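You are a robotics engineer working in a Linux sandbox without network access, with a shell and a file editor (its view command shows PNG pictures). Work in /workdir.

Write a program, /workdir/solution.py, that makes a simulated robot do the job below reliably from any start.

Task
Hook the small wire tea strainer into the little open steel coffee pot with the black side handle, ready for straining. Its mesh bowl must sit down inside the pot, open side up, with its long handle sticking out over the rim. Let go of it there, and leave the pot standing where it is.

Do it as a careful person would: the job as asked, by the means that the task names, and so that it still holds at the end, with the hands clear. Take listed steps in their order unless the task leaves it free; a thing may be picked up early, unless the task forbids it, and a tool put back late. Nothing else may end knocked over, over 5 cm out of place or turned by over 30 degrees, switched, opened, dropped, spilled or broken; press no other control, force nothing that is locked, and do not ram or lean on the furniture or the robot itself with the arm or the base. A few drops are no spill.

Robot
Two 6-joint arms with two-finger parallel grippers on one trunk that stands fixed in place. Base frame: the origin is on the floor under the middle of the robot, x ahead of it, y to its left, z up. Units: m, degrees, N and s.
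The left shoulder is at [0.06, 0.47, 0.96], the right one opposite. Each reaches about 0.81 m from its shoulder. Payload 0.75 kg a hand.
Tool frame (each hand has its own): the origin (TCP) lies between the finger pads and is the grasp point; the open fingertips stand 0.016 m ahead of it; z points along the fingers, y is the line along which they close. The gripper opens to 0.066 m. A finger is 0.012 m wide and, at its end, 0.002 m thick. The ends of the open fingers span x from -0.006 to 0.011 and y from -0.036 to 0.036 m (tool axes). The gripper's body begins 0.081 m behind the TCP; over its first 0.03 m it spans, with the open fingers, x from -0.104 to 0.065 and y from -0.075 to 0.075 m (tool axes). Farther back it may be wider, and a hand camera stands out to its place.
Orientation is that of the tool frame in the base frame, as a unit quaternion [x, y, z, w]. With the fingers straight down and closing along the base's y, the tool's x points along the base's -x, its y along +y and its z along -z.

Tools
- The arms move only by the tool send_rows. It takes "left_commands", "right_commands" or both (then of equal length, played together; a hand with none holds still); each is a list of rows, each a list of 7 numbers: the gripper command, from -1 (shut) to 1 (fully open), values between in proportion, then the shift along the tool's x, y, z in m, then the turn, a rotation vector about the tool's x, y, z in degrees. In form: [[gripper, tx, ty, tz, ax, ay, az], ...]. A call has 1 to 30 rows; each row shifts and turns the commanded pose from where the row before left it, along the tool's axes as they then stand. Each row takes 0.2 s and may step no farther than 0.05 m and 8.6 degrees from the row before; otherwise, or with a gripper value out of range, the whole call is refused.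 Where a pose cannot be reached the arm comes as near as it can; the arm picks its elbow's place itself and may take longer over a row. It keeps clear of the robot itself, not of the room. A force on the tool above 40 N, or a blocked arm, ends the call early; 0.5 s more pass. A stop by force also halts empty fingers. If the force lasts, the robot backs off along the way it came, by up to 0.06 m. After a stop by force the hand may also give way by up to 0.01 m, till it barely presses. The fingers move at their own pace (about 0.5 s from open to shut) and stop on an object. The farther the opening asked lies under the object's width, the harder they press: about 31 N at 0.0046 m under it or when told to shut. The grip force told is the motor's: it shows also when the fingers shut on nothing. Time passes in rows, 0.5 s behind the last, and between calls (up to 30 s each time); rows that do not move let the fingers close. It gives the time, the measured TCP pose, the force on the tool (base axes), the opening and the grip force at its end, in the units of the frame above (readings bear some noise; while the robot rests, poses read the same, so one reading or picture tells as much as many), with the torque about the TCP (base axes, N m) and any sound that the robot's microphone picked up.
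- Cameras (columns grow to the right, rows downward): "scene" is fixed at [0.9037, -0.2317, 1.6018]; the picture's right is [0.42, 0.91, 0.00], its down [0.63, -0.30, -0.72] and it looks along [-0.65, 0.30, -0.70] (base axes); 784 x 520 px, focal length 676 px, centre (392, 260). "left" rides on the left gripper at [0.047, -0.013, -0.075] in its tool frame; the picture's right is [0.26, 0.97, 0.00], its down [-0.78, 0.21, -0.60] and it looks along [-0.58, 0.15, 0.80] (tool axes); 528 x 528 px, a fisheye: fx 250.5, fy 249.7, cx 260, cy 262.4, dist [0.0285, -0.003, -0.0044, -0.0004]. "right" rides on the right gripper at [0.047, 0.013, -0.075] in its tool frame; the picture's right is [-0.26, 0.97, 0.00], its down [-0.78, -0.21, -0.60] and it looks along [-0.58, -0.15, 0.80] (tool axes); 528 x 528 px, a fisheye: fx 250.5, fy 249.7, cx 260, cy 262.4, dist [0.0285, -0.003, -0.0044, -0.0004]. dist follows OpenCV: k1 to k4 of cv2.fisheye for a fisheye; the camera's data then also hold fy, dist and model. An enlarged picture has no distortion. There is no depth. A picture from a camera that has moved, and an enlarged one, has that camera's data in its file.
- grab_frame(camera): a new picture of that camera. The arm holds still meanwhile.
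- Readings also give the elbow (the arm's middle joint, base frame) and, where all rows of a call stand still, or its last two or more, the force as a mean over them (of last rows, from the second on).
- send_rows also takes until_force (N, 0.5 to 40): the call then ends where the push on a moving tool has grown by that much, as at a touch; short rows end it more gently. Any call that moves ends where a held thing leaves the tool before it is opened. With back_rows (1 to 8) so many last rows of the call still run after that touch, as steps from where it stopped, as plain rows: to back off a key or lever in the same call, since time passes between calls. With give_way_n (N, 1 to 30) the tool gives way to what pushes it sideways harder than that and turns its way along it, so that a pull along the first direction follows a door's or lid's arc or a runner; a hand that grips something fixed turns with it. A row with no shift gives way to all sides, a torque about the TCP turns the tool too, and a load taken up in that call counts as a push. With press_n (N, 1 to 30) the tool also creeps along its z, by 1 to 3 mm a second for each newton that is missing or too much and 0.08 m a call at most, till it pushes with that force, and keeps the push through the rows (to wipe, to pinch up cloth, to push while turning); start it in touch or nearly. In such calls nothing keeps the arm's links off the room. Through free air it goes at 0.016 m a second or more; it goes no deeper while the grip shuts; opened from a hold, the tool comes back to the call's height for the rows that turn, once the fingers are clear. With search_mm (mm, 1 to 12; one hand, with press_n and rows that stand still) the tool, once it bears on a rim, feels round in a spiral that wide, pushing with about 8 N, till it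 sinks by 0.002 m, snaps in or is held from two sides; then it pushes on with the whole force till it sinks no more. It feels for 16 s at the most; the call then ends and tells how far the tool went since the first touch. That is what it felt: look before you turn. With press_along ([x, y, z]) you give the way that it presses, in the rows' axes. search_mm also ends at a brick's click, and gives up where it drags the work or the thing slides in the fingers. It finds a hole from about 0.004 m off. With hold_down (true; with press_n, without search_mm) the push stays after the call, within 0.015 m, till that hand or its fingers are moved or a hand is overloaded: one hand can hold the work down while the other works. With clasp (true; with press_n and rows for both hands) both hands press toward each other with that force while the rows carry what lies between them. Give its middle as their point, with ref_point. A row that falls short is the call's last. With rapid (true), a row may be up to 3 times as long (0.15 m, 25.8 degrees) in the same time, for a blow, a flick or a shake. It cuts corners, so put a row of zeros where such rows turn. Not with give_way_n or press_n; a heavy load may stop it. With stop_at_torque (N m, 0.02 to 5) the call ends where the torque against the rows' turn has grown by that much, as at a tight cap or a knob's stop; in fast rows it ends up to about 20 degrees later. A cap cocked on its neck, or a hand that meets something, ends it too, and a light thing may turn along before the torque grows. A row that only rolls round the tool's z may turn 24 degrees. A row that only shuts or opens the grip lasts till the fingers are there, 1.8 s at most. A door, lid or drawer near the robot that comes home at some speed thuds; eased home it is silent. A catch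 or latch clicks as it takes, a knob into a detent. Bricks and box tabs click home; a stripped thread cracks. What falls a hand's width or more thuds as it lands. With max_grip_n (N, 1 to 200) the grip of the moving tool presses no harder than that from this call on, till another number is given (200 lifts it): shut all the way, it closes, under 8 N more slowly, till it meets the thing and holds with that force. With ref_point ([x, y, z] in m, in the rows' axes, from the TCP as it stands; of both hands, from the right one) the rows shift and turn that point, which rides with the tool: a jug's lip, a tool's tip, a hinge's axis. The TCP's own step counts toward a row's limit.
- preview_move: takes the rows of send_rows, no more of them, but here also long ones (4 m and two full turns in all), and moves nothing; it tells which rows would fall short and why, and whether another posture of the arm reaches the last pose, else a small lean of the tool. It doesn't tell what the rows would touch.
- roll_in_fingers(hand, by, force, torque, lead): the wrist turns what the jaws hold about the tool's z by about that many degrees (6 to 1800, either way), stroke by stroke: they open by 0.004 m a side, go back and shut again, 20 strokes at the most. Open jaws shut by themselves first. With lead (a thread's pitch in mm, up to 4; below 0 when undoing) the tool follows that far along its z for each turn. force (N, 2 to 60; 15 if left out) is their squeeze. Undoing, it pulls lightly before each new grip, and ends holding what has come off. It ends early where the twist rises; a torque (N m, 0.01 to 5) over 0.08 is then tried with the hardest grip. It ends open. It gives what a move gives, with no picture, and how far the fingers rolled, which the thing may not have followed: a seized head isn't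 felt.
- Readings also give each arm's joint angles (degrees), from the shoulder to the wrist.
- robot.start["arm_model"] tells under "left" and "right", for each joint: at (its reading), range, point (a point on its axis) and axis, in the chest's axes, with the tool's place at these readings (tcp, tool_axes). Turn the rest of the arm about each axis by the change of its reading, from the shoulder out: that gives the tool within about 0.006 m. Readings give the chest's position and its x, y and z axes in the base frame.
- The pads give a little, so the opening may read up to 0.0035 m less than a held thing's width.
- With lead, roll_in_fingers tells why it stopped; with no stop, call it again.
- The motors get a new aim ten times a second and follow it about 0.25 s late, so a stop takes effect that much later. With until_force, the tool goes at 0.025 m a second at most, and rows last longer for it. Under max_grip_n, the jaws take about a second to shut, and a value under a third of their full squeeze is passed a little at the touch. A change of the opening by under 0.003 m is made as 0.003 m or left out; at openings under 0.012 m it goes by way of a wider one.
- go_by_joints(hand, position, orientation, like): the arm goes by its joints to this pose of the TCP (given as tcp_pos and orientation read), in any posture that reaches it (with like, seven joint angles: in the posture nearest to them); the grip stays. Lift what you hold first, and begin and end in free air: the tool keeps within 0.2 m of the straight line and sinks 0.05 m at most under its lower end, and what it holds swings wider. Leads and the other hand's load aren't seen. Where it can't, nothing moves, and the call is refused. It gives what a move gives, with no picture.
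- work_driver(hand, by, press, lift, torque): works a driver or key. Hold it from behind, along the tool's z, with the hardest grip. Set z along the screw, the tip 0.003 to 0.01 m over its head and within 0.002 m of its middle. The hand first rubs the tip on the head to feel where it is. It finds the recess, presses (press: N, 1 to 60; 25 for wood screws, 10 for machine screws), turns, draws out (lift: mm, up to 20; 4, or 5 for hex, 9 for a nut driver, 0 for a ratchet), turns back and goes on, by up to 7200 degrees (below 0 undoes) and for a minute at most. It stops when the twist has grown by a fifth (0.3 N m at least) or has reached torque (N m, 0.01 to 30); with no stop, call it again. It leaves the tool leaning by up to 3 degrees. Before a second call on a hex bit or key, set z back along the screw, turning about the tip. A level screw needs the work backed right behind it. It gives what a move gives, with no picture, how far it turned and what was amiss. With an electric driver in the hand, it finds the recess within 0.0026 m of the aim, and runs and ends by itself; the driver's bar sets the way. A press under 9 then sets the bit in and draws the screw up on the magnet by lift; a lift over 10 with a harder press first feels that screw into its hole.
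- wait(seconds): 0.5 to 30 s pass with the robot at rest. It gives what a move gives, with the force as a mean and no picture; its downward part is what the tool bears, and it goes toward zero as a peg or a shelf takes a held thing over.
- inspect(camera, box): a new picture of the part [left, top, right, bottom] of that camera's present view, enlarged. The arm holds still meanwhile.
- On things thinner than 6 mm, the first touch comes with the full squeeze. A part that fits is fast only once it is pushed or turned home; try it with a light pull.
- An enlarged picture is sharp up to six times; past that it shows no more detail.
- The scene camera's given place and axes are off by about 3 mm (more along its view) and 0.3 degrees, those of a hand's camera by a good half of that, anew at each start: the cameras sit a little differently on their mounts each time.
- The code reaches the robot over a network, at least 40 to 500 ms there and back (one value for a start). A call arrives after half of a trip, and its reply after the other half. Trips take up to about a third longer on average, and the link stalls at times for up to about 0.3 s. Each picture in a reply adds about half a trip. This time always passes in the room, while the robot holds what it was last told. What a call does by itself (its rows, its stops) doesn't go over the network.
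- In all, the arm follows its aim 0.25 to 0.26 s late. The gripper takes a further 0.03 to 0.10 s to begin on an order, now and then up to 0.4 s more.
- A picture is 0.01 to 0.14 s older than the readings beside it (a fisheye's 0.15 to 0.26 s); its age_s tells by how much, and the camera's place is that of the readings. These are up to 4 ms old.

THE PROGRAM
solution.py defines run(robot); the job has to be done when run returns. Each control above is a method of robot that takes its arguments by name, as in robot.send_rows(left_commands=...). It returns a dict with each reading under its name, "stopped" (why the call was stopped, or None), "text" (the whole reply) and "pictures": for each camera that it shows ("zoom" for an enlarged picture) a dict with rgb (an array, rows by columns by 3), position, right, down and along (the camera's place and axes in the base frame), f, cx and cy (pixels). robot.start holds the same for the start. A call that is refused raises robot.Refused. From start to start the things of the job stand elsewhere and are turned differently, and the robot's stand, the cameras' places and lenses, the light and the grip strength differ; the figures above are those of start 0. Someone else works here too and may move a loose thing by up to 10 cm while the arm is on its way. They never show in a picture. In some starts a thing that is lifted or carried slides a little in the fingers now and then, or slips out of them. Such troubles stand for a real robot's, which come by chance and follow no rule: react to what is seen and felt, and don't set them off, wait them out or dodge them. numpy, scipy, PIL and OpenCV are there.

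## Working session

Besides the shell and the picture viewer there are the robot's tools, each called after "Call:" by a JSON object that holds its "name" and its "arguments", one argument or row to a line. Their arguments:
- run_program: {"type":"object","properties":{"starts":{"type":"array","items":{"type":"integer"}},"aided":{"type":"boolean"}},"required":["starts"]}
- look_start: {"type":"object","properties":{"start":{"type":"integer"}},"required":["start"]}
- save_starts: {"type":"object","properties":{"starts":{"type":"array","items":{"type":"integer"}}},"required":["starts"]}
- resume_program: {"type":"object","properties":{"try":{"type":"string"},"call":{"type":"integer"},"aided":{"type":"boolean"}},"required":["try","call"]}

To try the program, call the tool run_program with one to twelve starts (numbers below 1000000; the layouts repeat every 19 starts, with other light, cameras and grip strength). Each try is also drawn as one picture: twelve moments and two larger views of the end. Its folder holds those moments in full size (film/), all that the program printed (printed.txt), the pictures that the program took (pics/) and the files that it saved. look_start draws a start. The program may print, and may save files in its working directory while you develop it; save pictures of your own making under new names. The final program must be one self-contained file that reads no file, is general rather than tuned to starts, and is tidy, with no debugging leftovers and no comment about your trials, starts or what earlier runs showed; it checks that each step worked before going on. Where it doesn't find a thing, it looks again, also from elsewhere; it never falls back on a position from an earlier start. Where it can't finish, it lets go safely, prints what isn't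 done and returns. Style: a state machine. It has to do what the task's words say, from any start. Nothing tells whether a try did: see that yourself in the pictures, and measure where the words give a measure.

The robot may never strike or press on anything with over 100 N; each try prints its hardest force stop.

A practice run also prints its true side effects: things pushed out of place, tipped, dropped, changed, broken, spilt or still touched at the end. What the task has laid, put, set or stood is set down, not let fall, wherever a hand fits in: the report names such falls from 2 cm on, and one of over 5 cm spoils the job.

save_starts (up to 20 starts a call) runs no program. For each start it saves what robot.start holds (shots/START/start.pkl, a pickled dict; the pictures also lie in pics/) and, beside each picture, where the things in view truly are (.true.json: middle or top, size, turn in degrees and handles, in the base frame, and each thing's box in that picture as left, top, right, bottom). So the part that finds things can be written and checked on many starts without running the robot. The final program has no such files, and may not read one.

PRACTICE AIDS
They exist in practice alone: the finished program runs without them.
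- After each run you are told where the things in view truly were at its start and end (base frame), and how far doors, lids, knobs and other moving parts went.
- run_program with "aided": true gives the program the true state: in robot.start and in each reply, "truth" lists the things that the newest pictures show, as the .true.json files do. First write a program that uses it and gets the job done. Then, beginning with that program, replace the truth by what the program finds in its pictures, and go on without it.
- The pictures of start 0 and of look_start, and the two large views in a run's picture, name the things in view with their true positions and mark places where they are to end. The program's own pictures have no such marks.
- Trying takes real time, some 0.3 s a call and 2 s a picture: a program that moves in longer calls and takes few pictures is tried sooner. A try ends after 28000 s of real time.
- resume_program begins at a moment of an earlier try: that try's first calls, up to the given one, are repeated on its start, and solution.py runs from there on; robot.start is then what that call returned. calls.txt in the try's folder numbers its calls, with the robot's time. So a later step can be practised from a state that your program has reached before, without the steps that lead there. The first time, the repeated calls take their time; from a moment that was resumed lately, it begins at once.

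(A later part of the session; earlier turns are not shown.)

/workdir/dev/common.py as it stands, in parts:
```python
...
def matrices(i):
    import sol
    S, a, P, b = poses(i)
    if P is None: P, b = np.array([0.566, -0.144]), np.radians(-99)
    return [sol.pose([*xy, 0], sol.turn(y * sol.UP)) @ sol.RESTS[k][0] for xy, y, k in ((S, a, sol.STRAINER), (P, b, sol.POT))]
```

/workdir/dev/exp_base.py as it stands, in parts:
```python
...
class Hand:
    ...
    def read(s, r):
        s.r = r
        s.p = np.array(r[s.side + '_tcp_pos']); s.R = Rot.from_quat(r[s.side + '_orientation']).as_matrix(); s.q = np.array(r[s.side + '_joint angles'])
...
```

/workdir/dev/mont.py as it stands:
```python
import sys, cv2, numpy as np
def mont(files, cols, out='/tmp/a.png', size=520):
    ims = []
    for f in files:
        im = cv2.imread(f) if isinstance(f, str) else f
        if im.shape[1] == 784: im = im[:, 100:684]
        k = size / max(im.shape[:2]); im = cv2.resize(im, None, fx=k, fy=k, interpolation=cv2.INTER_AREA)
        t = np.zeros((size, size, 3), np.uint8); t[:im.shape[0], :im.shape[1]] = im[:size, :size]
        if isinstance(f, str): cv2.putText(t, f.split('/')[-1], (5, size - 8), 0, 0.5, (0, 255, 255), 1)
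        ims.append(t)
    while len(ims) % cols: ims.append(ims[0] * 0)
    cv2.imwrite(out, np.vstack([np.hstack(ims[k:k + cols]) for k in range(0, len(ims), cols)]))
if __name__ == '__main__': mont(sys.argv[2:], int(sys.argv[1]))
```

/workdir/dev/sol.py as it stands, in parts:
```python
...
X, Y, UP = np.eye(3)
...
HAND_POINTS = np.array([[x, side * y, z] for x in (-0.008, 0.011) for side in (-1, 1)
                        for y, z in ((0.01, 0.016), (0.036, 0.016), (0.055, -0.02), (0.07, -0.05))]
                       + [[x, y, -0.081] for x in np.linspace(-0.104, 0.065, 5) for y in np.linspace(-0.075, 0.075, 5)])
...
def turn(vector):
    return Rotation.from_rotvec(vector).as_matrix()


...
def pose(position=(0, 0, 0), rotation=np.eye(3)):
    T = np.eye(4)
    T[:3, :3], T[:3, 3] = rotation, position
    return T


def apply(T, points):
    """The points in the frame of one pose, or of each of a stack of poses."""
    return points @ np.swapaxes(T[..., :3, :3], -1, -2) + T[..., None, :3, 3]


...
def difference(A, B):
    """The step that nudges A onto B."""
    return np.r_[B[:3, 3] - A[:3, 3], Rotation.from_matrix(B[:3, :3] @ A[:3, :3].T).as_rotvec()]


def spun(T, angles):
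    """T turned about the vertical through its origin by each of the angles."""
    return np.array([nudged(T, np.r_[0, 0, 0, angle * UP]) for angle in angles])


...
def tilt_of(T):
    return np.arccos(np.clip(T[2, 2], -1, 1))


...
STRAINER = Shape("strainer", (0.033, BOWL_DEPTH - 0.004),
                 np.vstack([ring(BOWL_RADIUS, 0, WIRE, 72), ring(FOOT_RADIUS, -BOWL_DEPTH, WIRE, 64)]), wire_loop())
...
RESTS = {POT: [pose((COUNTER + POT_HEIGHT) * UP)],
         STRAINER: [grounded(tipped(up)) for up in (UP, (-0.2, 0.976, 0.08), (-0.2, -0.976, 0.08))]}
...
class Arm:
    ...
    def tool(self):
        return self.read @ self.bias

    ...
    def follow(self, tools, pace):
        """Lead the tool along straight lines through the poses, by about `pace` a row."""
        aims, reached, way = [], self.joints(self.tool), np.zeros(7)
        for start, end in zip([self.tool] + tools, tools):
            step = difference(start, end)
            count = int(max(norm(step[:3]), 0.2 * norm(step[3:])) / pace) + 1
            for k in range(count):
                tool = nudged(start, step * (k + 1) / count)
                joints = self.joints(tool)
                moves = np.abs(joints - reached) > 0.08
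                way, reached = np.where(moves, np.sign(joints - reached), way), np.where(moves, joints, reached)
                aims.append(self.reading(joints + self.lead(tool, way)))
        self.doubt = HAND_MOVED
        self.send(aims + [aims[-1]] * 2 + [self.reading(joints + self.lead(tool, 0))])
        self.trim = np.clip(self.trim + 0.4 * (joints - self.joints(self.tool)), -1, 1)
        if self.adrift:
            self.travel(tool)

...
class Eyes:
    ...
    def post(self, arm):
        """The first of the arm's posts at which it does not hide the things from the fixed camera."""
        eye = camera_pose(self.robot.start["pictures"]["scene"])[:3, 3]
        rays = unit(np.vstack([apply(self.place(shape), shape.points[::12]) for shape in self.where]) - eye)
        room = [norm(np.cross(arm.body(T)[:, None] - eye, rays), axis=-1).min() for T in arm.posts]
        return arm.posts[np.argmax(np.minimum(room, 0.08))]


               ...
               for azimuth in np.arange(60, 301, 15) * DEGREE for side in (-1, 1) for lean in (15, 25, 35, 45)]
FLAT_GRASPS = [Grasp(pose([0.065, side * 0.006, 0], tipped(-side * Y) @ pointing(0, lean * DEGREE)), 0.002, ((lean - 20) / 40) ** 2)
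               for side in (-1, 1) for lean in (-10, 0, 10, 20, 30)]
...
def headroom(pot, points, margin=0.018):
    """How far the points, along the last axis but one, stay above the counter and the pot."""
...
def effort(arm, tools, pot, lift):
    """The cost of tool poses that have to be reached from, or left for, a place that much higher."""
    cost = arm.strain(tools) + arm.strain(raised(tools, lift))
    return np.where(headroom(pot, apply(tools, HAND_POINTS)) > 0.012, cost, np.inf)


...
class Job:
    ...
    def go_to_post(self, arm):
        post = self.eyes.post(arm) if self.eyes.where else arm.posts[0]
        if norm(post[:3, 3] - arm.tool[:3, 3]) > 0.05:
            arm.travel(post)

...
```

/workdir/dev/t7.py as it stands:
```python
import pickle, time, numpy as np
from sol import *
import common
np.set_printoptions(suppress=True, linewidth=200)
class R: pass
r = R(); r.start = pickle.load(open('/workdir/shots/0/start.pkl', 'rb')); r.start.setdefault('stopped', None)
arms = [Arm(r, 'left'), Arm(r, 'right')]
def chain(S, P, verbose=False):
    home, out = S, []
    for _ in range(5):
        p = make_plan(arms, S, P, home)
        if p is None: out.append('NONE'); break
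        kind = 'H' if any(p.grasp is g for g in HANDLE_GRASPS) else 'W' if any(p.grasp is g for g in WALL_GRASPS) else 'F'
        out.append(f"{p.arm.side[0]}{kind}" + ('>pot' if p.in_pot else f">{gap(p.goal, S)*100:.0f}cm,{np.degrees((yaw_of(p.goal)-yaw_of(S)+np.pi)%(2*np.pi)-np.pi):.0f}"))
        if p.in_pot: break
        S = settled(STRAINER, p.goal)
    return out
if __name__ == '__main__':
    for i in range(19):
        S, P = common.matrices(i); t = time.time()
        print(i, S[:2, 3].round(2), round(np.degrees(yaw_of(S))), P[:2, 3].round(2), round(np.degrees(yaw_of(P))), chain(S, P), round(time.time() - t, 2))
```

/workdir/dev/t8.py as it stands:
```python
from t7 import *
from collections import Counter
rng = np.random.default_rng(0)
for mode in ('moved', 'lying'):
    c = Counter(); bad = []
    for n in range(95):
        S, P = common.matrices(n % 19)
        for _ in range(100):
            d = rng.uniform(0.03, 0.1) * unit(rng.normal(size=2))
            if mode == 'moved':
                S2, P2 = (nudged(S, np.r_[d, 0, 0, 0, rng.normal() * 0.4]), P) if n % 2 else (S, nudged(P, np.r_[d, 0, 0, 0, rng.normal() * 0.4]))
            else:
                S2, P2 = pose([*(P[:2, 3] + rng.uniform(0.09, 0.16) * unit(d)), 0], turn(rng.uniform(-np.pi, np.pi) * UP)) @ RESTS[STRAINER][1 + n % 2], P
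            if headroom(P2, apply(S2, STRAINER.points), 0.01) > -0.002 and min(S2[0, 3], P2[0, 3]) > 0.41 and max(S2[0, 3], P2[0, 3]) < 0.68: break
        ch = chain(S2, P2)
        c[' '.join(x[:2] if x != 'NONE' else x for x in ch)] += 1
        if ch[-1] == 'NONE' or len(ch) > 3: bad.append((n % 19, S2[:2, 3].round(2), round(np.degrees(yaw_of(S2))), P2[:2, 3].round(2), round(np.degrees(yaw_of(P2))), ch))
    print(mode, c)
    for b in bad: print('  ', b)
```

```bash
cd /workdir && cut -c1-230 runs/024_start4212/log.txt | grep -v "bias\|fused" | head -120
```

```text
SURVEY call 0 t=0 open 0.0659 | true S ([0.595, 0.164, 0.906], -100.0, 0) P ([0.547, -0.18, 0.931], -36.0, 0)
      #3 scene pot      q 0.35 ring 0.52 hdl 0.35 n 112 2.7px/mm d [-0.1  0.1  0. ] [  0.2  -0.  -37. ]
      #7 scene strainer q 0.34 ring 0.34 hdl 0.45 n 190 1.7px/mm d [-0.2  0.   0. ] [  0.1   0.1 -99.6]
CHOOSE call 7 t=0 open 0.0659 | true S ([0.595, 0.164, 0.906], -100.0, 0) P ([0.547, -0.18, 0.931], -36.0, 0)
  plan left [-35.  -9.  -2.] z [-0.15  0.55 -0.82] goal [585.5 106.4 930.9] yaw -130.0 tilt 0.0 False
APPROACH call 7 t=0 open 0.0659 | true S ([0.595, 0.164, 0.906], -100.0, 0) P ([0.547, -0.18, 0.931], -36.0, 0)
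   left t=10.2 at [ 605.  262. 1047.] miss [-3.1  2.4  8.4] [-0.3 -0.2  0.1] trim [0. 0. 0. 0. 0. 0. 0.] span 0.544 open 0.0659
      #9 scene pot      q 0.56 ring 0.60 hdl 0.28 n 112 4.0px/mm d [-1.9 -1.4  3.4] [ 1.2 -1.  -0. ]
      #10 scene strainer q 0.53 ring 0.56 hdl 0.48 n 174 3.3px/mm d [-4.6 -7.3  8.5] [ 0.8 -0.1  0.3]
      #11 right pot      q 0.46 ring 0.46 hdl 0.00 n  41 1.0px/mm d [-18.    6.6  -6.7] [11.7  2.5  1.8]
ALIGN call 11 t=10.2 open 0.0659 | true S ([0.595, 0.164, 0.906], -100.0, 0) P None
   left t=16.2 at [607. 259. 978.] miss [-1.1  0.1 -0.8] [ 0.   0.1 -0.2] trim [-0.   0.1  0.  -0.2 -0.   0.1  0.1] span 0.519 open 0.0659
      #13 left  strainer q 0.49 ring 0.55 hdl 0.30 n 158 1.7px/mm d [-3.7 -1.2  0.9] [ 2.2 -1.7 -2.5]
   left t=19.6 at [608. 259. 954.] miss [-0.4 -0.6  0. ] [-0.1 -0.1  0.1] trim [-0.   0.1  0.  -0.2  0.   0.1 -0.1] span 0.506 open 0.0659
      #15 left  strainer q 0.54 ring 0.61 hdl 0.33 n 142 2.1px/mm d [ 0.6 -1.4  0. ] [ 0.2 -0.1 -0. ]
   left t=22.7 at [609. 260. 928.] miss [ 0.5  0.7 -0.9] [-0.1  0.1 -0.2] trim [ 0.   0.1  0.  -0.3 -0.1  0.2  0.1] span 0.500 open 0.0659
GRIP call 16 t=22.7 open 0.0659 | true S ([0.595, 0.164, 0.906], -100.0, 0) P None
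LIFT call 17 t=25.0 open 0.0051 | true S ([0.605, 0.168, 0.906], -93.0, 1) P None
   left t=27.3 at [609. 259. 946.] miss [ 0.2 -0.3 -0.6] [-0.1  0.2  0.3] trim [ 0.  -0.   0.  -0.1 -0.2  0.1  0. ] span 0.507 open 0.0047
      #19 scene strainer q 0.47 ring 0.46 hdl 0.48 n 177 3.3px/mm d [-1.1 -3.2  6.6] [ 3.2 -1.7  4.9]
      #20 left  strainer q 0.52 ring 0.59 hdl 0.39 n 108 2.2px/mm d [ 3.1  3.6 -2.2] [ 2.6 -1.2  3.7]
CARRY call 20 t=27.3 open 0.0047 | true S ([0.604, 0.168, 0.92], -94.0, 3) P None
      #21 scene pot      q 0.56 ring 0.61 hdl 0.27 n 112 4.0px/mm d [-1.  -0.7  1.9] [ 1.  -1.5 -0.1]
   left t=34.8 at [599. 136. 948.] miss [-0.6 -0.4  0.8] [ 0.  -0.1 -0. ] trim [-0.   0.   0.  -0.2 -0.1  0.1 -0. ] span 0.538 open 0.0047
SET_DOWN call 22 t=34.8 open 0.0047 | true S ([0.542, 0.064, 0.93], -130.0, 2) P ([0.547, -0.18, 0.931], -36.0, 0)
      #23 scene strainer q 0.58 ring 0.55 hdl 0.66 n 162 3.5px/mm d [-1.  -0.8 11.4] [-0.7 -1.5 -0.1]
      #24 right strainer q 0.01 ring 0.01 hdl 0.02 n 108 0.8px/mm d [-1.4 -1.4 -4.6] [-5.6  0.4  0.4]
      #25 left  strainer q 0.53 ring 0.58 hdl 0.44 n 113 2.1px/mm d [-0.6 -0.  -0.2] [ 0.9 -0.4  3.2]
   left t=39.2 at [601. 135. 948.] miss [ 0.5 -0.5  0.8] [ 0.1 -0.1 -0.2] trim [-0.   0.   0.  -0.1 -0.1  0.1  0. ] span 0.542 open 0.0047
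      #27 scene strainer q 0.60 ring 0.55 hdl 0.69 n 159 3.5px/mm d [-2.6 -4.4  6.7] [-0.1 -0.3 -0.4]
      #28 right strainer q 0.01 ring 0.01 hdl 0.00 n 113 0.8px/mm d [-5.7  0.9 -5.1] [-0.8 -3.9  0.7]
      #29 left  strainer q 0.51 ring 0.56 hdl 0.41 n 110 2.1px/mm d [ 0.   0.1 -0.1] [0.1 0.3 0.1]
   left t=43.9 at [599. 136. 932.] miss [-1.4  0.4 -0. ] [ 0.1  0.  -0.2] trim [-0.   0.1  0.  -0.2 -0.1  0.1  0.1] span 0.537 open 0.0047
RELEASE call 30 t=43.9 open 0.0047 | true S ([0.54, 0.064, 0.908], -130.0, 1) P ([0.547, -0.18, 0.931], -36.0, 0)
RETREAT call 31 t=46.4 open 0.0657 | true S ([0.54, 0.064, 0.906], -130.0, 0) P ([0.547, -0.18, 0.931], -36.0, 0)
   left t=49.7 at [ 589.  148. 1029.] miss [ 2.5  2.1 -1.1] [ 0.4 -0.1  0.4] trim [ 0.  -0.   0.  -0.   0.1  0.  -0. ] span 0.556 open 0.0657
   left t=52.0 at [ 364.  340. 1229.] miss [ 4.5  0.4 -0.9] [0.2 0.2 0.1] trim [0. 0. 0. 0. 0. 0. 0.] span 0.441 open 0.0657
SURVEY call 33 t=52.0 open 0.0657 | true S ([0.54, 0.064, 0.906], -130.0, 0) P ([0.547, -0.18, 0.931], -36.0, 0)
      #34 scene pot      q 0.57 ring 0.61 hdl 0.35 n 112 4.0px/mm d [-1.6 -1.3  3.1] [ 1.1 -1.  -0.1]
      #35 scene strainer q 0.59 ring 0.55 hdl 0.68 n 169 3.5px/mm d [-3.9 -4.2  8.8] [ 0.7 -0.2 -0.2]
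CHOOSE call 35 t=52.0 open 0.0657 | true S ([0.54, 0.064, 0.906], -130.0, 0) P ([0.547, -0.18, 0.931], -36.0, 0)
  plan right [110.   0.  -1.] z [-0.73  0.   -0.68] goal [ 525.4 -165.2  944.5] yaw -122.2 tilt 0.2 True
APPROACH call 35 t=52.0 open 0.0659 | true S ([0.54, 0.064, 0.906], -130.0, 0) P ([0.547, -0.18, 0.931], -36.0, 0)
   right t=56.7 at [ 514.   21. 1050.] miss [-1.6 -3.3 10.3] [ 0.4 -0.1 -0.1] trim [0. 0. 0. 0. 0. 0. 0.] span 0.568 open 0.0659
      #37 scene pot      q 0.57 ring 0.61 hdl 0.30 n 112 4.0px/mm d [-1.4 -1.   2.7] [ 0.8 -1.2 -0.3]
      #38 scene strainer q 0.08 ring 0.06 hdl 0.11 n 176 3.5px/mm d [2.8 4.5 5.3] [ 1.4  1.  -6. ]
      #39 left  pot      q 0.69 ring 0.73 hdl 0.25 n 104 1.6px/mm d [ -7.4  13.2 -32.3] [1.6 2.4 2.9]
      #40 left  strainer q 0.49 ring 0.46 hdl 0.53 n 176 1.8px/mm d [-1.7  0.2  4.3] [-0.5 -0.1 -0.5]
ALIGN call 40 t=56.7 open 0.0659 | true S ([0.54, 0.064, 0.906], -130.0, 0) P ([0.547, -0.18, 0.931], -36.0, 0)
   right t=63.7 at [514.  24. 980.] miss [-0.5 -0.2 -0.2] [-0.1 -0.1  0. ] trim [-0.   0.   0.  -0.1  0.1  0.1 -0. ] span 0.547 open 0.0659
      #42 right strainer q 0.55 ring 0.56 hdl 0.52 n 150 3.0px/mm d [-11.9   7.6  -7.9] [-2.6 -2.   1.4]
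   right t=67.2 at [515.  23. 955.] miss [ 0.3 -0.7  0.3] [-0.3 -0.   0. ] trim [-0.   0.   0.  -0.   0.2 -0.1 -0. ] span 0.540 open 0.0659
      #44 right strainer q 0.40 ring 0.43 hdl 0.36 n 156 4.7px/mm d [0.7 1.4 0.5] [0.3 0.3 0.2]
   right t=70.5 at [515.  23. 931.] miss [-0.  -0.6  1. ] [ 0.3  0.1 -0.1] trim [ 0.   0.1  0.  -0.1 -0.  -0.1  0.1] span 0.535 open 0.0659
GRIP call 45 t=70.5 open 0.0659 | true S ([0.54, 0.064, 0.906], -130.0, 0) P ([0.547, -0.18, 0.931], -36.0, 0)
LIFT call 46 t=72.9 open 0.0201 | true S ([0.539, 0.065, 0.906], -131.0, 0) P ([0.547, -0.18, 0.931], -36.0, 0)
   right t=75.1 at [515.  23. 946.] miss [-0.2  0.2 -3.3] [-0.2  0.2  0. ] trim [ 0.  -0.   0.  -0.1 -0.  -0.1  0.1] span 0.539 open 0.0201
      #48 scene strainer q 0.20 ring 0.22 hdl 0.15 n 163 3.5px/mm d [-3.  -2.6  5.3] [ 0.5 -0.5  1.5]
      #49 left  strainer q 0.50 ring 0.49 hdl 0.54 n 153 1.8px/mm d [-4.1  5.   5.1] [-0.3 -0.3 -0.7]
      #50 right strainer q 0.38 ring 0.38 hdl 0.38 n  98 4.0px/mm d [-9.9  0.3  0.5] [-1.   5.6  3.3]
CARRY call 50 t=75.1 open 0.0201 | true S ([0.539, 0.065, 0.921], -131.0, 1) P ([0.547, -0.18, 0.931], -36.0, 0)
      #51 scene pot      q 0.59 ring 0.64 hdl 0.31 n 112 4.0px/mm d [-1.3 -1.2  2.7] [ 1.2 -0.8 -0.1]
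   right t=83.0 at [ 497. -117.  983.] miss [-0.2  0.2 -1.8] [-0.1  0.  -0.1] trim [-0.  -0.1  0.  -0.1  0.   0.   0. ] span 0.441 open 0.0201
LIFT call 52 t=83.0 open 0.0201 | true S ([0.516, -0.078, 0.959], -127.0, 1) P ([0.547, -0.18, 0.931], -36.0, 0)
      #53 scene strainer q 0.29 ring 0.29 hdl 0.30 n 160 3.3px/mm d [  0.4 -10.    2.8] [ 0.5 -1.   0.2]
      #54 left  strainer q 0.54 ring 0.48 hdl 0.71 n 141 1.8px/mm d [ 0.7 -2.5 -3.4] [ 0.  -0.8  0.4]
CARRY call 54 t=83.0 open 0.0201 | true S ([0.516, -0.079, 0.959], -127.0, 1) P ([0.547, -0.18, 0.931], -36.0, 0)
      #55 scene pot      q 0.24 ring 0.23 hdl 0.28 n  81 4.0px/mm d [ 1.2 -0.8  1. ] [ 1.1 -0.6 -0.2]
      #56 left  pot      q 0.58 ring 0.59 hdl 0.54 n  87 1.5px/mm d [ 0.1 -2.3 -1.5] [ 0.7  0.7 -1.5]
   right t=91.7 at [ 483. -262. 1036.] miss [1.6 0.3 0.5] [-0.1 -0.3  0.2] trim [-0.  -0.1  0.  -0.   0.   0.   0.1] span 0.406 open 0.0201
INSERT call 57 t=91.7 open 0.0201 | true S ([0.493, -0.218, 1.014], -118.0, 2) P ([0.547, -0.18, 0.931], -36.0, 0)
      #58 scene strainer q 0.56 ring 0.54 hdl 0.61 n 164 3.1px/mm d [-6.6 -2.6  8.3] [-0.  -1.  -0.2]
      #58 scene pot      q 0.44 ring 0.51 hdl 0.04 n  98 2.9px/mm d [-2.3  1.3  3.3] [ 1.1 -0.7 -9.1]
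      #59 left  strainer q 0.48 ring 0.48 hdl 0.48 n 144 1.6px/mm d [-3.   0.5  1.8] [-1.  -0.7 -1.2]
      #59 left  pot      q 0.67 ring 0.71 hdl 0.41 n 112 1.5px/mm d [ 0.6 -2.  -0.4] [-0.6 -0.   1.2]
   right t=96.4 at [ 482. -261.  999.] miss [ 0.5 -1.1  1.3] [ 0.1 -0.1 -0.2] trim [ 0.  -0.1  0.  -0.  -0.   0.   0.2] span 0.388 open 0.0201
      #61 scene strainer q 0.53 ring 0.50 hdl 0.62 n 161 3.4px/mm d [-2.9 -4.5  6.3] [-0.3  0.1 -0.4]
      #61 scene pot      q 0.35 ring 0.38 hdl 0.21 n 100 3.2px/mm d [-1.4 -0.2  0.8] [ 0.6  1.5 -1.5]
      #62 left  strainer q 0.52 ring 0.47 hdl 0.65 n 146 1.5px/mm d [-0.6  4.5  0.8] [-0.7  0.3  0.4]
      #62 left  pot      q 0.65 ring 0.68 hdl 0.34 n  73 1.5px/mm d [ 0.1  0.2 -0.1] [0.1 0.5 0.8]
   right t=100.0 at [ 481. -260.  997.] miss [ 1.2 -0.6 -1.1] [-0.1 -0.1  0.1] trim [ 0.1 -0.2  0.   0.  -0.   0.   0.3] span 0.386 open 0.0201
      #64 scene strainer q 0.53 ring 0.51 hdl 0.59 n 162 3.4px/mm d [-3.8 -2.9  7.2] [ 0.1  0.2 -0.3]
      #64 scene pot      q 0.35 ring 0.38 hdl 0.20 n 100 3.2px/mm d [-0.4  1.5 -2. ] [2.1 4.2 1.9]
      #65 left  strainer q 0.51 ring 0.44 hdl 0.67 n 145 1.5px/mm d [-2.3  5.   1.2] [-0.2  0.1  0.9]
      #65 left  pot      q 0.68 ring 0.72 hdl 0.39 n  73 1.4px/mm d [ 0.4 -0.3  0.2] [-0.3  0.1  1.6]
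   right t=103.7 at [ 480. -259.  997.] miss [ 0.4 -0.7 -1. ] [-0.2  0.   0.1] trim [ 0.1 -0.2  0.   0.   0.   0.   0.4] span 0.386 open 0.0201
      #67 scene strainer q 0.53 ring 0.50 hdl 0.61 n 161 3.4px/mm d [-4.  -3.8  6.8] [-0.1  0.1 -0.3]
      #67 scene pot      q 0.24 ring 0.29 hdl 0.08 n  80 3.3px/mm d [-0.4 -0.7  1.5] [0.6 1.5 0. ]
      #68 left  strainer q 0.51 ring 0.46 hdl 0.65 n 146 1.5px/mm d [-2.2  4.8  1.6] [-0.2  0.3  0.6]
      #68 left  pot      q 0.69 ring 0.74 hdl 0.40 n  72 1.4px/mm d [ 0.9 -0.9 -0. ] [-0.4  0.3  1. ]
      #69 right strainer q 0.45 ring 0.48 hdl 0.39 n  96 2.7px/mm d [ 5.   0.  -1.5] [-0.4  1.8 -1.4]
      #69 right pot      q 0.53 ring 0.57 hdl 0.39 n  78 2.5px/mm d [ 8.3  2.5 -1.2] [-0.4 -0.9  0.6]
   right t=108.8 at [ 476. -262.  974.] miss [-1.4 -1.4  0.7] [-0.  -0.  -0.4] trim [ 0.1 -0.   0.  -0.2  0.   0.1  0.3] span 0.375 open 0.0201
      #71 scene strainer q 0.45 ring 0.46 hdl 0.45 n 146 3.4px/mm d [-1.2 -0.6  3. ] [-0.6 -0.8 -0.1]
      #71 scene pot      q 0.31 ring 0.31 hdl 0.32 n  81 3.3px/mm d [-0.2 -0.3  1.2] [-0.7 -1.6  2.5]
      #72 left  strainer q 0.57 ring 0.49 hdl 0.70 n 116 1.5px/mm d [-0.6  2.9  0.1] [-0.6 -1.1  0.7]
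      #72 left  pot      q 0.65 ring 0.67 hdl 0.56 n  74 1.4px/mm d [ 0.6 -4.5 -3.3] [ 0.5  1.  -0.6]
   right t=112.8 at [ 476. -261.  952.] miss [0.5 0.2 0.9] [ 0.  -0.2  0.1] trim [ 0.2 -0.   0.  -0.1  0.   0.1  0.3] span 0.367 open 0.0201
      #74 scene strainer q 0.44 ring 0.44 hdl 0.45 n 145 3.4px/mm d [-2.2 -2.8  3.9] [-0.6  0.1 -0.3]
      #74 scene pot      q 0.41 ring 0.43 hdl 0.27 n 112 3.3px/mm d [ 0.1 -0.   1.2] [ 0.7 -2.1 -1.6]
      #75 left  strainer q 0.56 ring 0.47 hdl 0.71 n 117 1.4px/mm d [-0.6  1.6  0.1] [-0.1  0.6  0.2]
      #75 left  pot      q 0.51 ring 0.50 hdl 0.54 n  92 1.4px/mm d [-0.   1.8  1.5] [-0.7 -0.4 -1.3]
RELEASE call 75 t=112.8 open 0.0201 | true S ([0.492, -0.218, 0.928], -119.0, 3) P ([0.547, -0.18, 0.931], -37.0, 0)
RETREAT call 76 t=117.1 open 0.0659 | true S ([0.493, -0.217, 0.924], -116.0, 7) P ([0.547, -0.18, 0.931], -36.0, 0)
   right t=120.3 at [ 467. -283. 1030.] miss [ 0.8 -1.1  0.3] [-0.2  0.   0.1] trim [ 0.2 -0.1  0.   0.   0.1 -0.   0.3] span 0.389 open 0.0659
   right t=122.3 at [ 343. -462. 1138.] miss [ 2.9 -2.5 -1.5] [-0.3  0.7 -0.3] trim [0. 0. 0. 0. 0. 0. 0.] span 0.359 open 0.0659
SURVEY call 78 t=122.3 open 0.0659 | true S ([0.493, -0.217, 0.924], -116.0, 7) P ([0.547, -0.18, 0.931], -36.0, 0)
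      #79 scene pot      q 0.45 ring 0.46 hdl 0.38 n 112 4.0px/mm d [-1.8 -1.8  3.6] [ 1. -1.  3.]
      #80 scene strainer q 0.46 ring 0.40 hdl 0.62 n 156 3.4px/mm d [-2.8  0.7  3.6] [-3.   4.1  2.9]
      #81 scene strainer q 0.46 ring 0.40 hdl 0.62 n 156 3.2px/mm d [-1.1 -1.   2.2] [-0.2 -0.   0. ]
      #81 scene pot      q 0.49 ring 0.51 hdl 0.33 n 112 3.2px/mm d [-1.  -0.8  2. ] [ 1.1 -0.9 -2.4]
      #82 left  strainer q 0.43 ring 0.33 hdl 0.53 n 157 1.4px/mm d [ 0.4  3.7 -1.9] [ 0.3  0.5 -0.2]
      #82 left  pot      q 0.52 ring 0.52 hdl 0.49 n 112 1.4px/mm d [ 1.1 -0.5 -2. ] [ 1.8  0.2 -4.8]
FINISH call 82 t=122.3 open 0.0659 | true S ([0.493, -0.217, 0.924], -116.0, 7) P ([0.547, -0.18, 0.931], -36.0, 0)
END 82 122.3 cpu 12.8 | true S ([0.493, -0.217, 0.924], -116.0, 7) P ([0.547, -0.18, 0.931], -36.0, 0)
```

```bash
cd /workdir/dev && cat > t9.py <<'E'
from t7 import *
S, P = common.matrices(0)
for k in (1,2):
  L = pose([0.5, 0.1, 0], turn(np.pi*0.8 * UP)) @ RESTS[STRAINER][k]
  print(L.round(3), np.degrees(tilt_of(L)))
  for g in FLAT_GRASPS:
    T = L @ g.tool
    print(T[:3, 3].round(3), T[:3, 2].round(2), T[:3,1].round(2), round(headroom(P, apply(T, HAND_POINTS)), 4), [round(float(effort(a, T, P, 0.06)), 2) for a in arms])
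E
python t9.py
```

```text
[[-0.885 -0.215  0.412  0.5  ]
 [ 0.42   0.012  0.908  0.1  ]
 [-0.2    0.977  0.08   0.918]
 [ 0.     0.     0.     1.   ]] 85.4090780693741
[0.444 0.127 0.9  ] [-0.37  0.08  0.93] [-0.41 -0.91 -0.08] -0.0853 [inf, inf]
[0.444 0.127 0.9  ] [-0.22  0.01  0.98] [-0.41 -0.91 -0.08] -0.0785 [inf, inf]
[0.444 0.127 0.9  ] [-0.06 -0.06  1.  ] [-0.41 -0.91 -0.08] -0.0689 [inf, inf]
[0.444 0.127 0.9  ] [ 0.1  -0.13  0.99] [-0.41 -0.91 -0.08] -0.0815 [inf, inf]
[0.444 0.127 0.9  ] [ 0.26 -0.2   0.95] [-0.41 -0.91 -0.08] -0.0958 [inf, inf]
[0.441 0.127 0.911] [ 0.06  0.06 -1.  ] [0.41 0.91 0.08] 0.0054 [inf, inf]
[0.441 0.127 0.911] [ 0.22 -0.01 -0.98] [0.41 0.91 0.08] 0.0106 [inf, inf]
[0.441 0.127 0.911] [ 0.37 -0.08 -0.93] [0.41 0.91 0.08] 0.0095 [inf, inf]
[0.441 0.127 0.911] [ 0.51 -0.15 -0.85] [0.41 0.91 0.08] 0.0091 [inf, inf]
[0.441 0.127 0.911] [ 0.63 -0.22 -0.75] [0.41 0.91 0.08] 0.0092 [inf, inf]
[[-0.673  0.078 -0.736  0.5  ]
 [ 0.712 -0.201 -0.672  0.1  ]
 [-0.2   -0.977  0.08   0.918]
 [ 0.     0.     0.     1.   ]] 85.4090780693741
[0.456 0.148 0.911] [-0.04 -0.07 -1.  ] [ 0.74  0.67 -0.08] 0.0122 [0.05, inf]
[0.456 0.148 0.911] [ 0.08 -0.2  -0.98] [ 0.74  0.67 -0.08] 0.0106 [inf, inf]
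[0.456 0.148 0.911] [ 0.19 -0.32 -0.93] [ 0.74  0.67 -0.08] 0.0095 [inf, inf]
[0.456 0.148 0.911] [ 0.3  -0.43 -0.85] [ 0.74  0.67 -0.08] 0.0091 [inf, inf]
[0.456 0.148 0.911] [ 0.4  -0.53 -0.75] [ 0.74  0.67 -0.08] 0.0092 [inf, inf]
[0.457 0.145 0.9  ] [-0.19  0.32  0.93] [-0.74 -0.67  0.08] -0.1149 [inf, inf]
[0.457 0.145 0.9  ] [-0.08  0.2   0.98] [-0.74 -0.67  0.08] -0.1362 [inf, inf]
[0.457 0.145 0.9  ] [0.04 0.07 1.  ] [-0.74 -0.67  0.08] -0.0689 [inf, inf]
[0.457 0.145 0.9  ] [ 0.16 -0.05  0.99] [-0.74 -0.67  0.08] -0.0815 [inf, inf]
[0.457 0.145 0.9  ] [ 0.27 -0.18  0.95] [-0.74 -0.67  0.08] -0.0958 [inf, inf]
```

```bash
cd /workdir && ls runs/024_start4212 | head -5 && python dev/mont.py 3 runs/024_start4212/fit011.jpg runs/024_start4212/fit024.jpg runs/024_start4212/fit039.jpg
```

```text
calls.txt
film
film.png
fit003.jpg
fit003_pot.pkl
```

View /tmp/a.png

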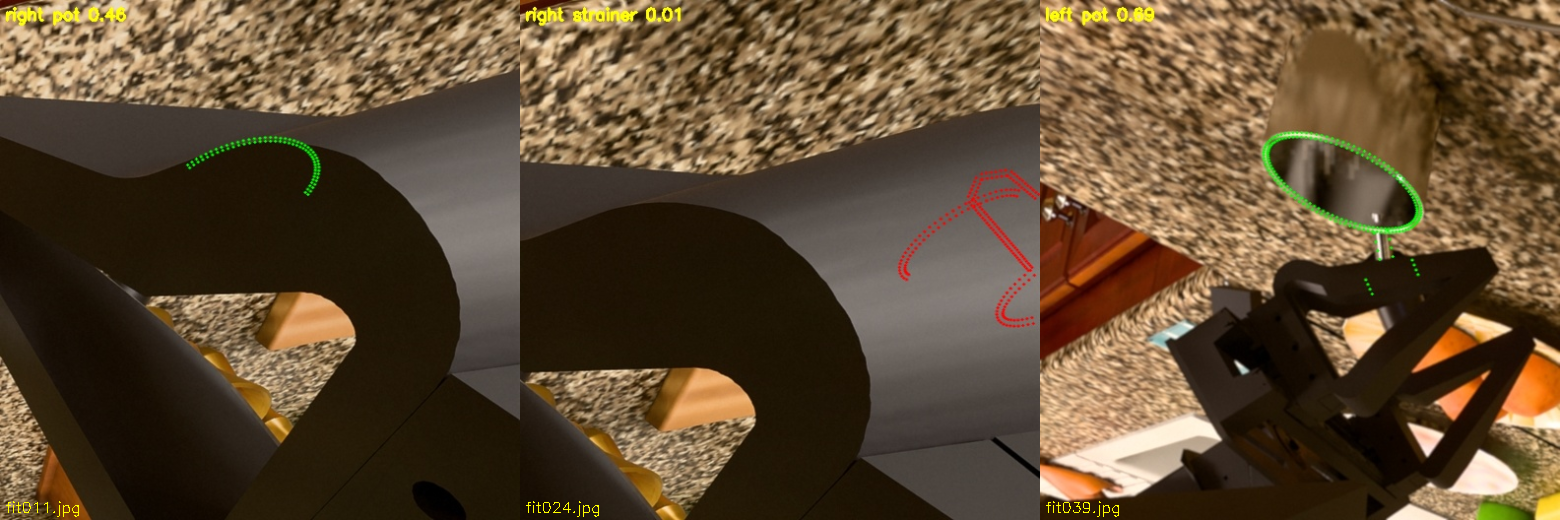

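```bash
cd /workdir && python - <<'E'
s=open('dev/sol.py').read()
def rep(a,b,n=1):
    global s
    assert s.count(a)==n, (a, s.count(a))
    s=s.replace(a,b)
rep('''def spun(T, angles):''','''def distance(A, B):
    """How far apart two poses are, a turn counting by what it moves 0.2 m from its axis."""
    step = difference(A, B)
    return max(norm(step[:3]), 0.2 * norm(step[3:]))


def spun(T, angles):''')
rep('''            step = difference(start, end)
            count = int(max(norm(step[:3]), 0.2 * norm(step[3:])) / pace) + 1
''','''            step, count = difference(start, end), int(distance(start, end) / pace) + 1
''')
rep("if norm(post[:3, 3] - arm.tool[:3, 3]) > 0.05:","if distance(post, arm.tool) > 0.05:")
rep("pose([0.065, side * 0.006, 0], tipped","pose([0.065, side * 0.009, 0], tipped")
rep("> 0.012, cost, np.inf)","> 0.01, cost, np.inf)")
open('dev/sol.py','w').write(s)
E
cd dev; sed -i 's/for b in bad: print/for b in bad[:8]: print/' t8.py; python t8.py
```

```text
moved Counter({'lH': 67, 'lW lH': 14, 'lH rH': 5, 'lW rH': 4, 'rH': 3, 'NONE': 2})
   (2, array([0.68, 0.07]), -170, array([ 0.51, -0.15]), 105, ['NONE'])
   (15, array([0.65, 0.  ]), 173, array([ 0.48, -0.06]), 160, ['NONE'])
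lying Counter({'NONE': 63, 'lF lH': 15, 'rF rH': 15, 'rF rW rH': 1, 'rF lH': 1})
   (0, array([0.58, 0.  ]), -30, array([ 0.48, -0.12]), 86, ['NONE'])
   (1, array([ 0.49, -0.04]), 8, array([0.44, 0.04]), -2, ['NONE'])
   (2, array([ 0.65, -0.11]), -26, array([ 0.51, -0.15]), 105, ['NONE'])
   (3, array([ 0.42, -0.16]), -1, array([ 0.44, -0.03]), -95, ['NONE'])
   (4, array([0.54, 0.11]), -30, array([ 0.53, -0.02]), -48, ['NONE'])
   (6, array([ 0.52, -0.11]), -115, array([ 0.44, -0.04]), -92, ['NONE'])
   (7, array([ 0.59, -0.17]), 69, array([ 0.47, -0.12]), 166, ['NONE'])
   (9, array([ 0.56, -0.15]), 44, array([ 0.53, -0.05]), -162, ['NONE'])
```

Call:
{"name": "run_program", "arguments": {
  "starts": [5001,5002,5003,5004,5005,5006,5007,5008,5009,5010,5011,5012]
}}

```text
start 5001: the program ran to its end; ended at 94 s after 86 calls; force stops 0; side effects: none; picture: runs/025_start5001/film.png
truly, at the start (base frame, m): tea strainer middle [0.485, 0.26, 0.906], turned 28.0 degrees; coffee pot top [0.528, -0.02, 0.884], turned -48.0 degrees; little coffee pot middle [0.549, -0.043, 0.931], turned -48.0 degrees
truly, at the end (base frame, m): tea strainer middle [0.489, 0.031, 0.923], turned 127.0 degrees; coffee pot top [0.528, -0.019, 0.884], turned -49.0 degrees; nutcracker lever middle [0.74, 0.234, 1.054], turned to -49.9 degrees (shut -50.0, open 18.0)
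truly, parts that move: nutcracker lever turns from -50 (shut) to 18 (open) degrees: -49.9 at the start, -49.9 to -49.9 on the way, -49.9 at the end; cutlery drawer slides from 0 (shut) to 350 (open) mm: 0 at the start, 0 to 0 on the way, 0 at the end; spoon drawer slides from 0 (shut) to 350 (open) mm: 0 at the start, 0 to 0 on the way, 0 at the end
Trouble: the strainer does not sit right in the pot.
Done: the strainer sits in the pot.

start 5002: the program ran to its end; ended at 43 s after 40 calls; force stops 0; side effects: none; picture: runs/025_start5002/film.png
truly, at the start (base frame, m): tea strainer middle [0.532, 0.157, 0.906], turned 88.0 degrees; coffee pot top [0.448, -0.029, 0.884], turned -46.0 degrees; little coffee pot middle [0.47, -0.051, 0.931], turned -46.0 degrees
truly, at the end (base frame, m): tea strainer middle [0.449, 0.035, 0.923], turned 89.0 degrees; coffee pot top [0.448, -0.029, 0.884], turned -46.0 degrees; little coffee pot middle [0.47, -0.051, 0.931], turned -46.0 degrees; nutcracker lever middle [0.74, 0.184, 1.054], turned to -49.9 degrees (shut -50.0, open 18.0)
truly, parts that move: nutcracker lever turns from -50 (shut) to 18 (open) degrees: -49.9 at the start, -49.9 to -49.9 on the way, -49.9 at the end; cutlery drawer slides from 0 (shut) to 350 (open) mm: 0 at the start, 0 to 0 on the way, 0 at the end; spoon drawer slides from 0 (shut) to 350 (open) mm: 0 at the start, 0 to 0 on the way, 0 at the end
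Done: the strainer sits in the pot.

start 5003: the program ran to its end; ended at 117 s after 86 calls; force stops 0; side effects: none; picture: runs/025_start5003/film.png
truly, at the start (base frame, m): tea strainer middle [0.511, 0.162, 0.906], turned 20.0 degrees; coffee pot top [0.441, -0.041, 0.884], turned -92.0 degrees; little coffee pot middle [0.44, -0.072, 0.931], turned -92.0 degrees
truly, at the end (base frame, m): tea strainer middle [0.441, 0.023, 0.923], turned 91.0 degrees; coffee pot top [0.441, -0.041, 0.884], turned -92.0 degrees; little coffee pot middle [0.44, -0.072, 0.931], turned -92.0 degrees; nutcracker lever middle [0.74, 0.184, 1.054], turned to -49.9 degrees (shut -50.0, open 18.0)
truly, parts that move: nutcracker lever turns from -50 (shut) to 18 (open) degrees: -49.9 at the start, -49.9 to -49.9 on the way, -49.9 at the end; cutlery drawer slides from 0 (shut) to 350 (open) mm: 0 at the start, 0 to 0 on the way, 0 at the end; spoon drawer slides from 0 (shut) to 350 (open) mm: 0 at the start, 0 to 0 on the way, 0 at the end
Trouble: the fingers did not get hold.
Done: the strainer sits in the pot.

start 5004: the program ran to its end; ended at 51 s after 48 calls; force stops 0; side effects: none; picture: runs/025_start5004/film.png
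truly, at the start (base frame, m): tea strainer middle [0.52, 0.325, 0.906], turned 86.0 degrees; coffee pot top [0.47, -0.124, 0.884], turned 166.0 degrees; little coffee pot middle [0.44, -0.116, 0.931], turned 166.0 degrees
truly, at the end (base frame, m): tea strainer middle [0.443, -0.067, 0.923], turned 115.0 degrees; coffee pot top [0.47, -0.124, 0.884], turned 166.0 degrees; little coffee pot middle [0.44, -0.116, 0.931], turned 166.0 degrees; nutcracker lever middle [0.74, 0.184, 1.054], turned to -49.9 degrees (shut -50.0, open 18.0)
truly, parts that move: nutcracker lever turns from -50 (shut) to 18 (open) degrees: -49.9 at the start, -49.9 to -49.9 on the way, -49.9 at the end; cutlery drawer slides from 0 (shut) to 350 (open) mm: 0 at the start, 0 to 0 on the way, 0 at the end; spoon drawer slides from 0 (shut) to 350 (open) mm: 0 at the start, 0 to 0 on the way, 0 at the end
Done: the strainer sits in the pot.

start 5005: the program ran to its end; ended at 71 s after 61 calls; force stops 0; side effects: none; picture: runs/025_start5005/film.png
truly, at the start (base frame, m): tea strainer middle [0.525, 0.358, 0.906], turned 161.0 degrees; coffee pot top [0.566, -0.144, 0.884], turned -99.0 degrees
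truly, at the end (base frame, m): tea strainer middle [0.528, -0.093, 0.923], turned 127.0 degrees; coffee pot top [0.566, -0.144, 0.884], turned -99.0 degrees; little coffee pot middle [0.561, -0.175, 0.931], turned -99.0 degrees; nutcracker lever middle [0.74, 0.234, 1.054], turned to -49.9 degrees (shut -50.0, open 18.0)
truly, parts that move: nutcracker lever turns from -50 (shut) to 18 (open) degrees: -49.9 at the start, -49.9 to -49.9 on the way, -49.9 at the end; cutlery drawer slides from 0 (shut) to 350 (open) mm: 0 at the start, 0 to 0 on the way, 0 at the end; spoon drawer slides from 0 (shut) to 350 (open) mm: 0 at the start, 0 to 0 on the way, 0 at the end
Done: the strainer sits in the pot.

start 5006: the program ran to its end; ended at 99 s after 69 calls; force stops 0; side effects: none; picture: runs/025_start5006/film.png
truly, at the start (base frame, m): tea strainer middle [0.625, 0.174, 0.906], turned 76.0 degrees; coffee pot top [0.528, -0.045, 0.884], turned -162.0 degrees; little coffee pot middle [0.498, -0.055, 0.931], turned -162.0 degrees
truly, at the end (base frame, m): tea strainer middle [0.499, 0.011, 0.924], turned 118.0 degrees; coffee pot top [0.528, -0.045, 0.884], turned -162.0 degrees; little coffee pot middle [0.498, -0.055, 0.931], turned -162.0 degrees
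truly, parts that move: nutcracker lever turns from -50 (shut) to 18 (open) degrees: -49.9 at the start, -49.9 to -49.9 on the way, -49.9 at the end; cutlery drawer slides from 0 (shut) to 350 (open) mm: 0 at the start, 0 to 0 on the way, 0 at the end; spoon drawer slides from 0 (shut) to 350 (open) mm: 0 at the start, 0 to 0 on the way, 0 at the end
Done: the strainer sits in the pot.

start 5007: the program ran to its end; ended at 47 s after 44 calls; force stops 0; side effects: none; picture: runs/025_start5007/film.png
truly, at the start (base frame, m): tea strainer middle [0.466, 0.209, 0.906], turned -167.0 degrees; coffee pot top [0.498, -0.1, 0.884], turned 176.0 degrees; little coffee pot middle [0.467, -0.098, 0.931], turned 176.0 degrees
truly, at the end (base frame, m): tea strainer middle [0.46, -0.049, 0.923], turned 127.0 degrees; coffee pot top [0.498, -0.1, 0.884], turned 176.0 degrees; little coffee pot middle [0.467, -0.098, 0.931], turned 176.0 degrees; nutcracker lever middle [0.74, 0.184, 1.054], turned to -49.9 degrees (shut -50.0, open 18.0)
truly, parts that move: nutcracker lever turns from -50 (shut) to 18 (open) degrees: -49.9 at the start, -49.9 to -49.9 on the way, -49.9 at the end; cutlery drawer slides from 0 (shut) to 350 (open) mm: 0 at the start, 0 to 0 on the way, 0 at the end; spoon drawer slides from 0 (shut) to 350 (open) mm: 0 at the start, 0 to 0 on the way, 0 at the end
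Done: the strainer sits in the pot.

start 5008: the program ran to its end; ended at 63 s after 47 calls; force stops 0; side effects: none; picture: runs/025_start5008/film.png
truly, at the start (base frame, m): tea strainer middle [0.49, 0.217, 0.906], turned 147.0 degrees; coffee pot top [0.607, -0.083, 0.884], turned -128.0 degrees
truly, at the end (base frame, m): tea strainer middle [0.56, -0.04, 0.923], turned 137.0 degrees; coffee pot top [0.607, -0.083, 0.884], turned -128.0 degrees; nutcracker lever middle [0.74, 0.184, 1.054], turned to -49.9 degrees (shut -50.0, open 18.0); little coffee pot middle [0.588, -0.108, 0.931], turned -128.0 degrees
truly, parts that move: nutcracker lever turns from -50 (shut) to 18 (open) degrees: -49.9 at the start, -49.9 to -49.9 on the way, -49.9 at the end; cutlery drawer slides from 0 (shut) to 350 (open) mm: 0 at the start, 0 to 0 on the way, 0 at the end; spoon drawer slides from 0 (shut) to 350 (open) mm: 0 at the start, 0 to 0 on the way, 0 at the end
Done: the strainer sits in the pot.

start 5009: the program ran to its end; ended at 55 s after 44 calls; force stops 0; side effects: none; picture: runs/025_start5009/film.png
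truly, at the start (base frame, m): tea strainer middle [0.52, 0.314, 0.906], turned 136.0 degrees; coffee pot top [0.457, 0.039, 0.884], turned -134.0 degrees; little coffee pot middle [0.435, 0.016, 0.931], turned -134.0 degrees
truly, at the end (base frame, m): tea strainer middle [0.405, 0.075, 0.924], turned 146.0 degrees; coffee pot top [0.457, 0.039, 0.884], turned -133.0 degrees
truly, parts that move: nutcracker lever turns from -50 (shut) to 18 (open) degrees: -49.9 at the start, -49.9 to -49.9 on the way, -49.9 at the end; cutlery drawer slides from 0 (shut) to 350 (open) mm: 0 at the start, 0 to 0 on the way, 0 at the end; spoon drawer slides from 0 (shut) to 350 (open) mm: 0 at the start, 0 to 0 on the way, 0 at the end
Done: the strainer sits in the pot.

start 5010: the program ran to its end; ended at 91 s after 72 calls; force stops 0; side effects: none; picture: runs/025_start5010/film.png
truly, at the start (base frame, m): tea strainer middle [0.595, 0.164, 0.906], turned -100.0 degrees; coffee pot top [0.522, -0.161, 0.884], turned -37.0 degrees; little coffee pot middle [0.547, -0.18, 0.931], turned -37.0 degrees
truly, at the end (base frame, m): tea strainer middle [0.479, -0.115, 0.923], turned 133.0 degrees; coffee pot top [0.522, -0.161, 0.884], turned -37.0 degrees; little coffee pot middle [0.547, -0.18, 0.931], turned -37.0 degrees
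truly, parts that move: nutcracker lever turns from -50 (shut) to 18 (open) degrees: -49.9 at the start, -49.9 to -49.9 on the way, -49.9 at the end; cutlery drawer slides from 0 (shut) to 350 (open) mm: 0 at the start, 0 to 0 on the way, 0 at the end; scale needle turns from 0 (shut) to 360 (open) degrees: -0 at the start, -0 to -0 on the way, -0 at the end; spoon drawer slides from 0 (shut) to 350 (open) mm: 0 at the start, 0 to 0 on the way, 0 at the end
Done: the strainer sits in the pot.

start 5011: the program ran to its end; ended at 51 s after 48 calls; force stops 0; side effects: none; picture: runs/025_start5011/film.png
truly, at the start (base frame, m): tea strainer middle [0.549, 0.188, 0.906], turned 109.0 degrees; little coffee pot middle [0.505, -0.059, 0.931], turned 114.0 degrees; hand towel middle [0.051, 1.025, 1.17], its own corners [[-0.003, 1.108, 1.045], [0.087, 0.944, 1.049], [0.109, 0.956, 1.068], [0.0, 1.106, 1.074]], 6% lying open
truly, at the end (base frame, m): tea strainer middle [0.458, -0.068, 0.923], turned 163.0 degrees; coffee pot top [0.518, -0.087, 0.884], turned 114.0 degrees; nutcracker lever middle [0.74, 0.234, 1.054], turned to -49.9 degrees (shut -50.0, open 18.0); little coffee pot middle [0.505, -0.059, 0.931], turned 114.0 degrees
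truly, parts that move: nutcracker lever turns from -50 (shut) to 18 (open) degrees: -49.9 at the start, -49.9 to -49.9 on the way, -49.9 at the end; cutlery drawer slides from 0 (shut) to 350 (open) mm: 0 at the start, 0 to 0 on the way, 0 at the end; spoon drawer slides from 0 (shut) to 350 (open) mm: 0 at the start, 0 to 0 on the way, 0 at the end
Done: the strainer sits in the pot.

start 5012: the program ran to its end; ended at 59 s after 51 calls; force stops 0; side effects: none; picture: runs/025_start5012/film.png
truly, at the start (base frame, m): tea strainer middle [0.58, 0.136, 0.906], turned 115.0 degrees; coffee pot top [0.483, -0.061, 0.884], turned 160.0 degrees; little coffee pot middle [0.454, -0.05, 0.931], turned 160.0 degrees
truly, at the end (base frame, m): tea strainer middle [0.46, -0.002, 0.923], turned 112.0 degrees; coffee pot top [0.483, -0.061, 0.884], turned 160.0 degrees; little coffee pot middle [0.454, -0.05, 0.931], turned 160.0 degrees
truly, parts that move: nutcracker lever turns from -50 (shut) to 18 (open) degrees: -49.9 at the start, -49.9 to -49.9 on the way, -49.9 at the end; cutlery drawer slides from 0 (shut) to 350 (open) mm: 0 at the start, 0 to 0 on the way, 0 at the end; spoon drawer slides from 0 (shut) to 350 (open) mm: 0 at the start, 0 to 0 on the way, 0 at the end
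Done: the strainer sits in the pot.
```

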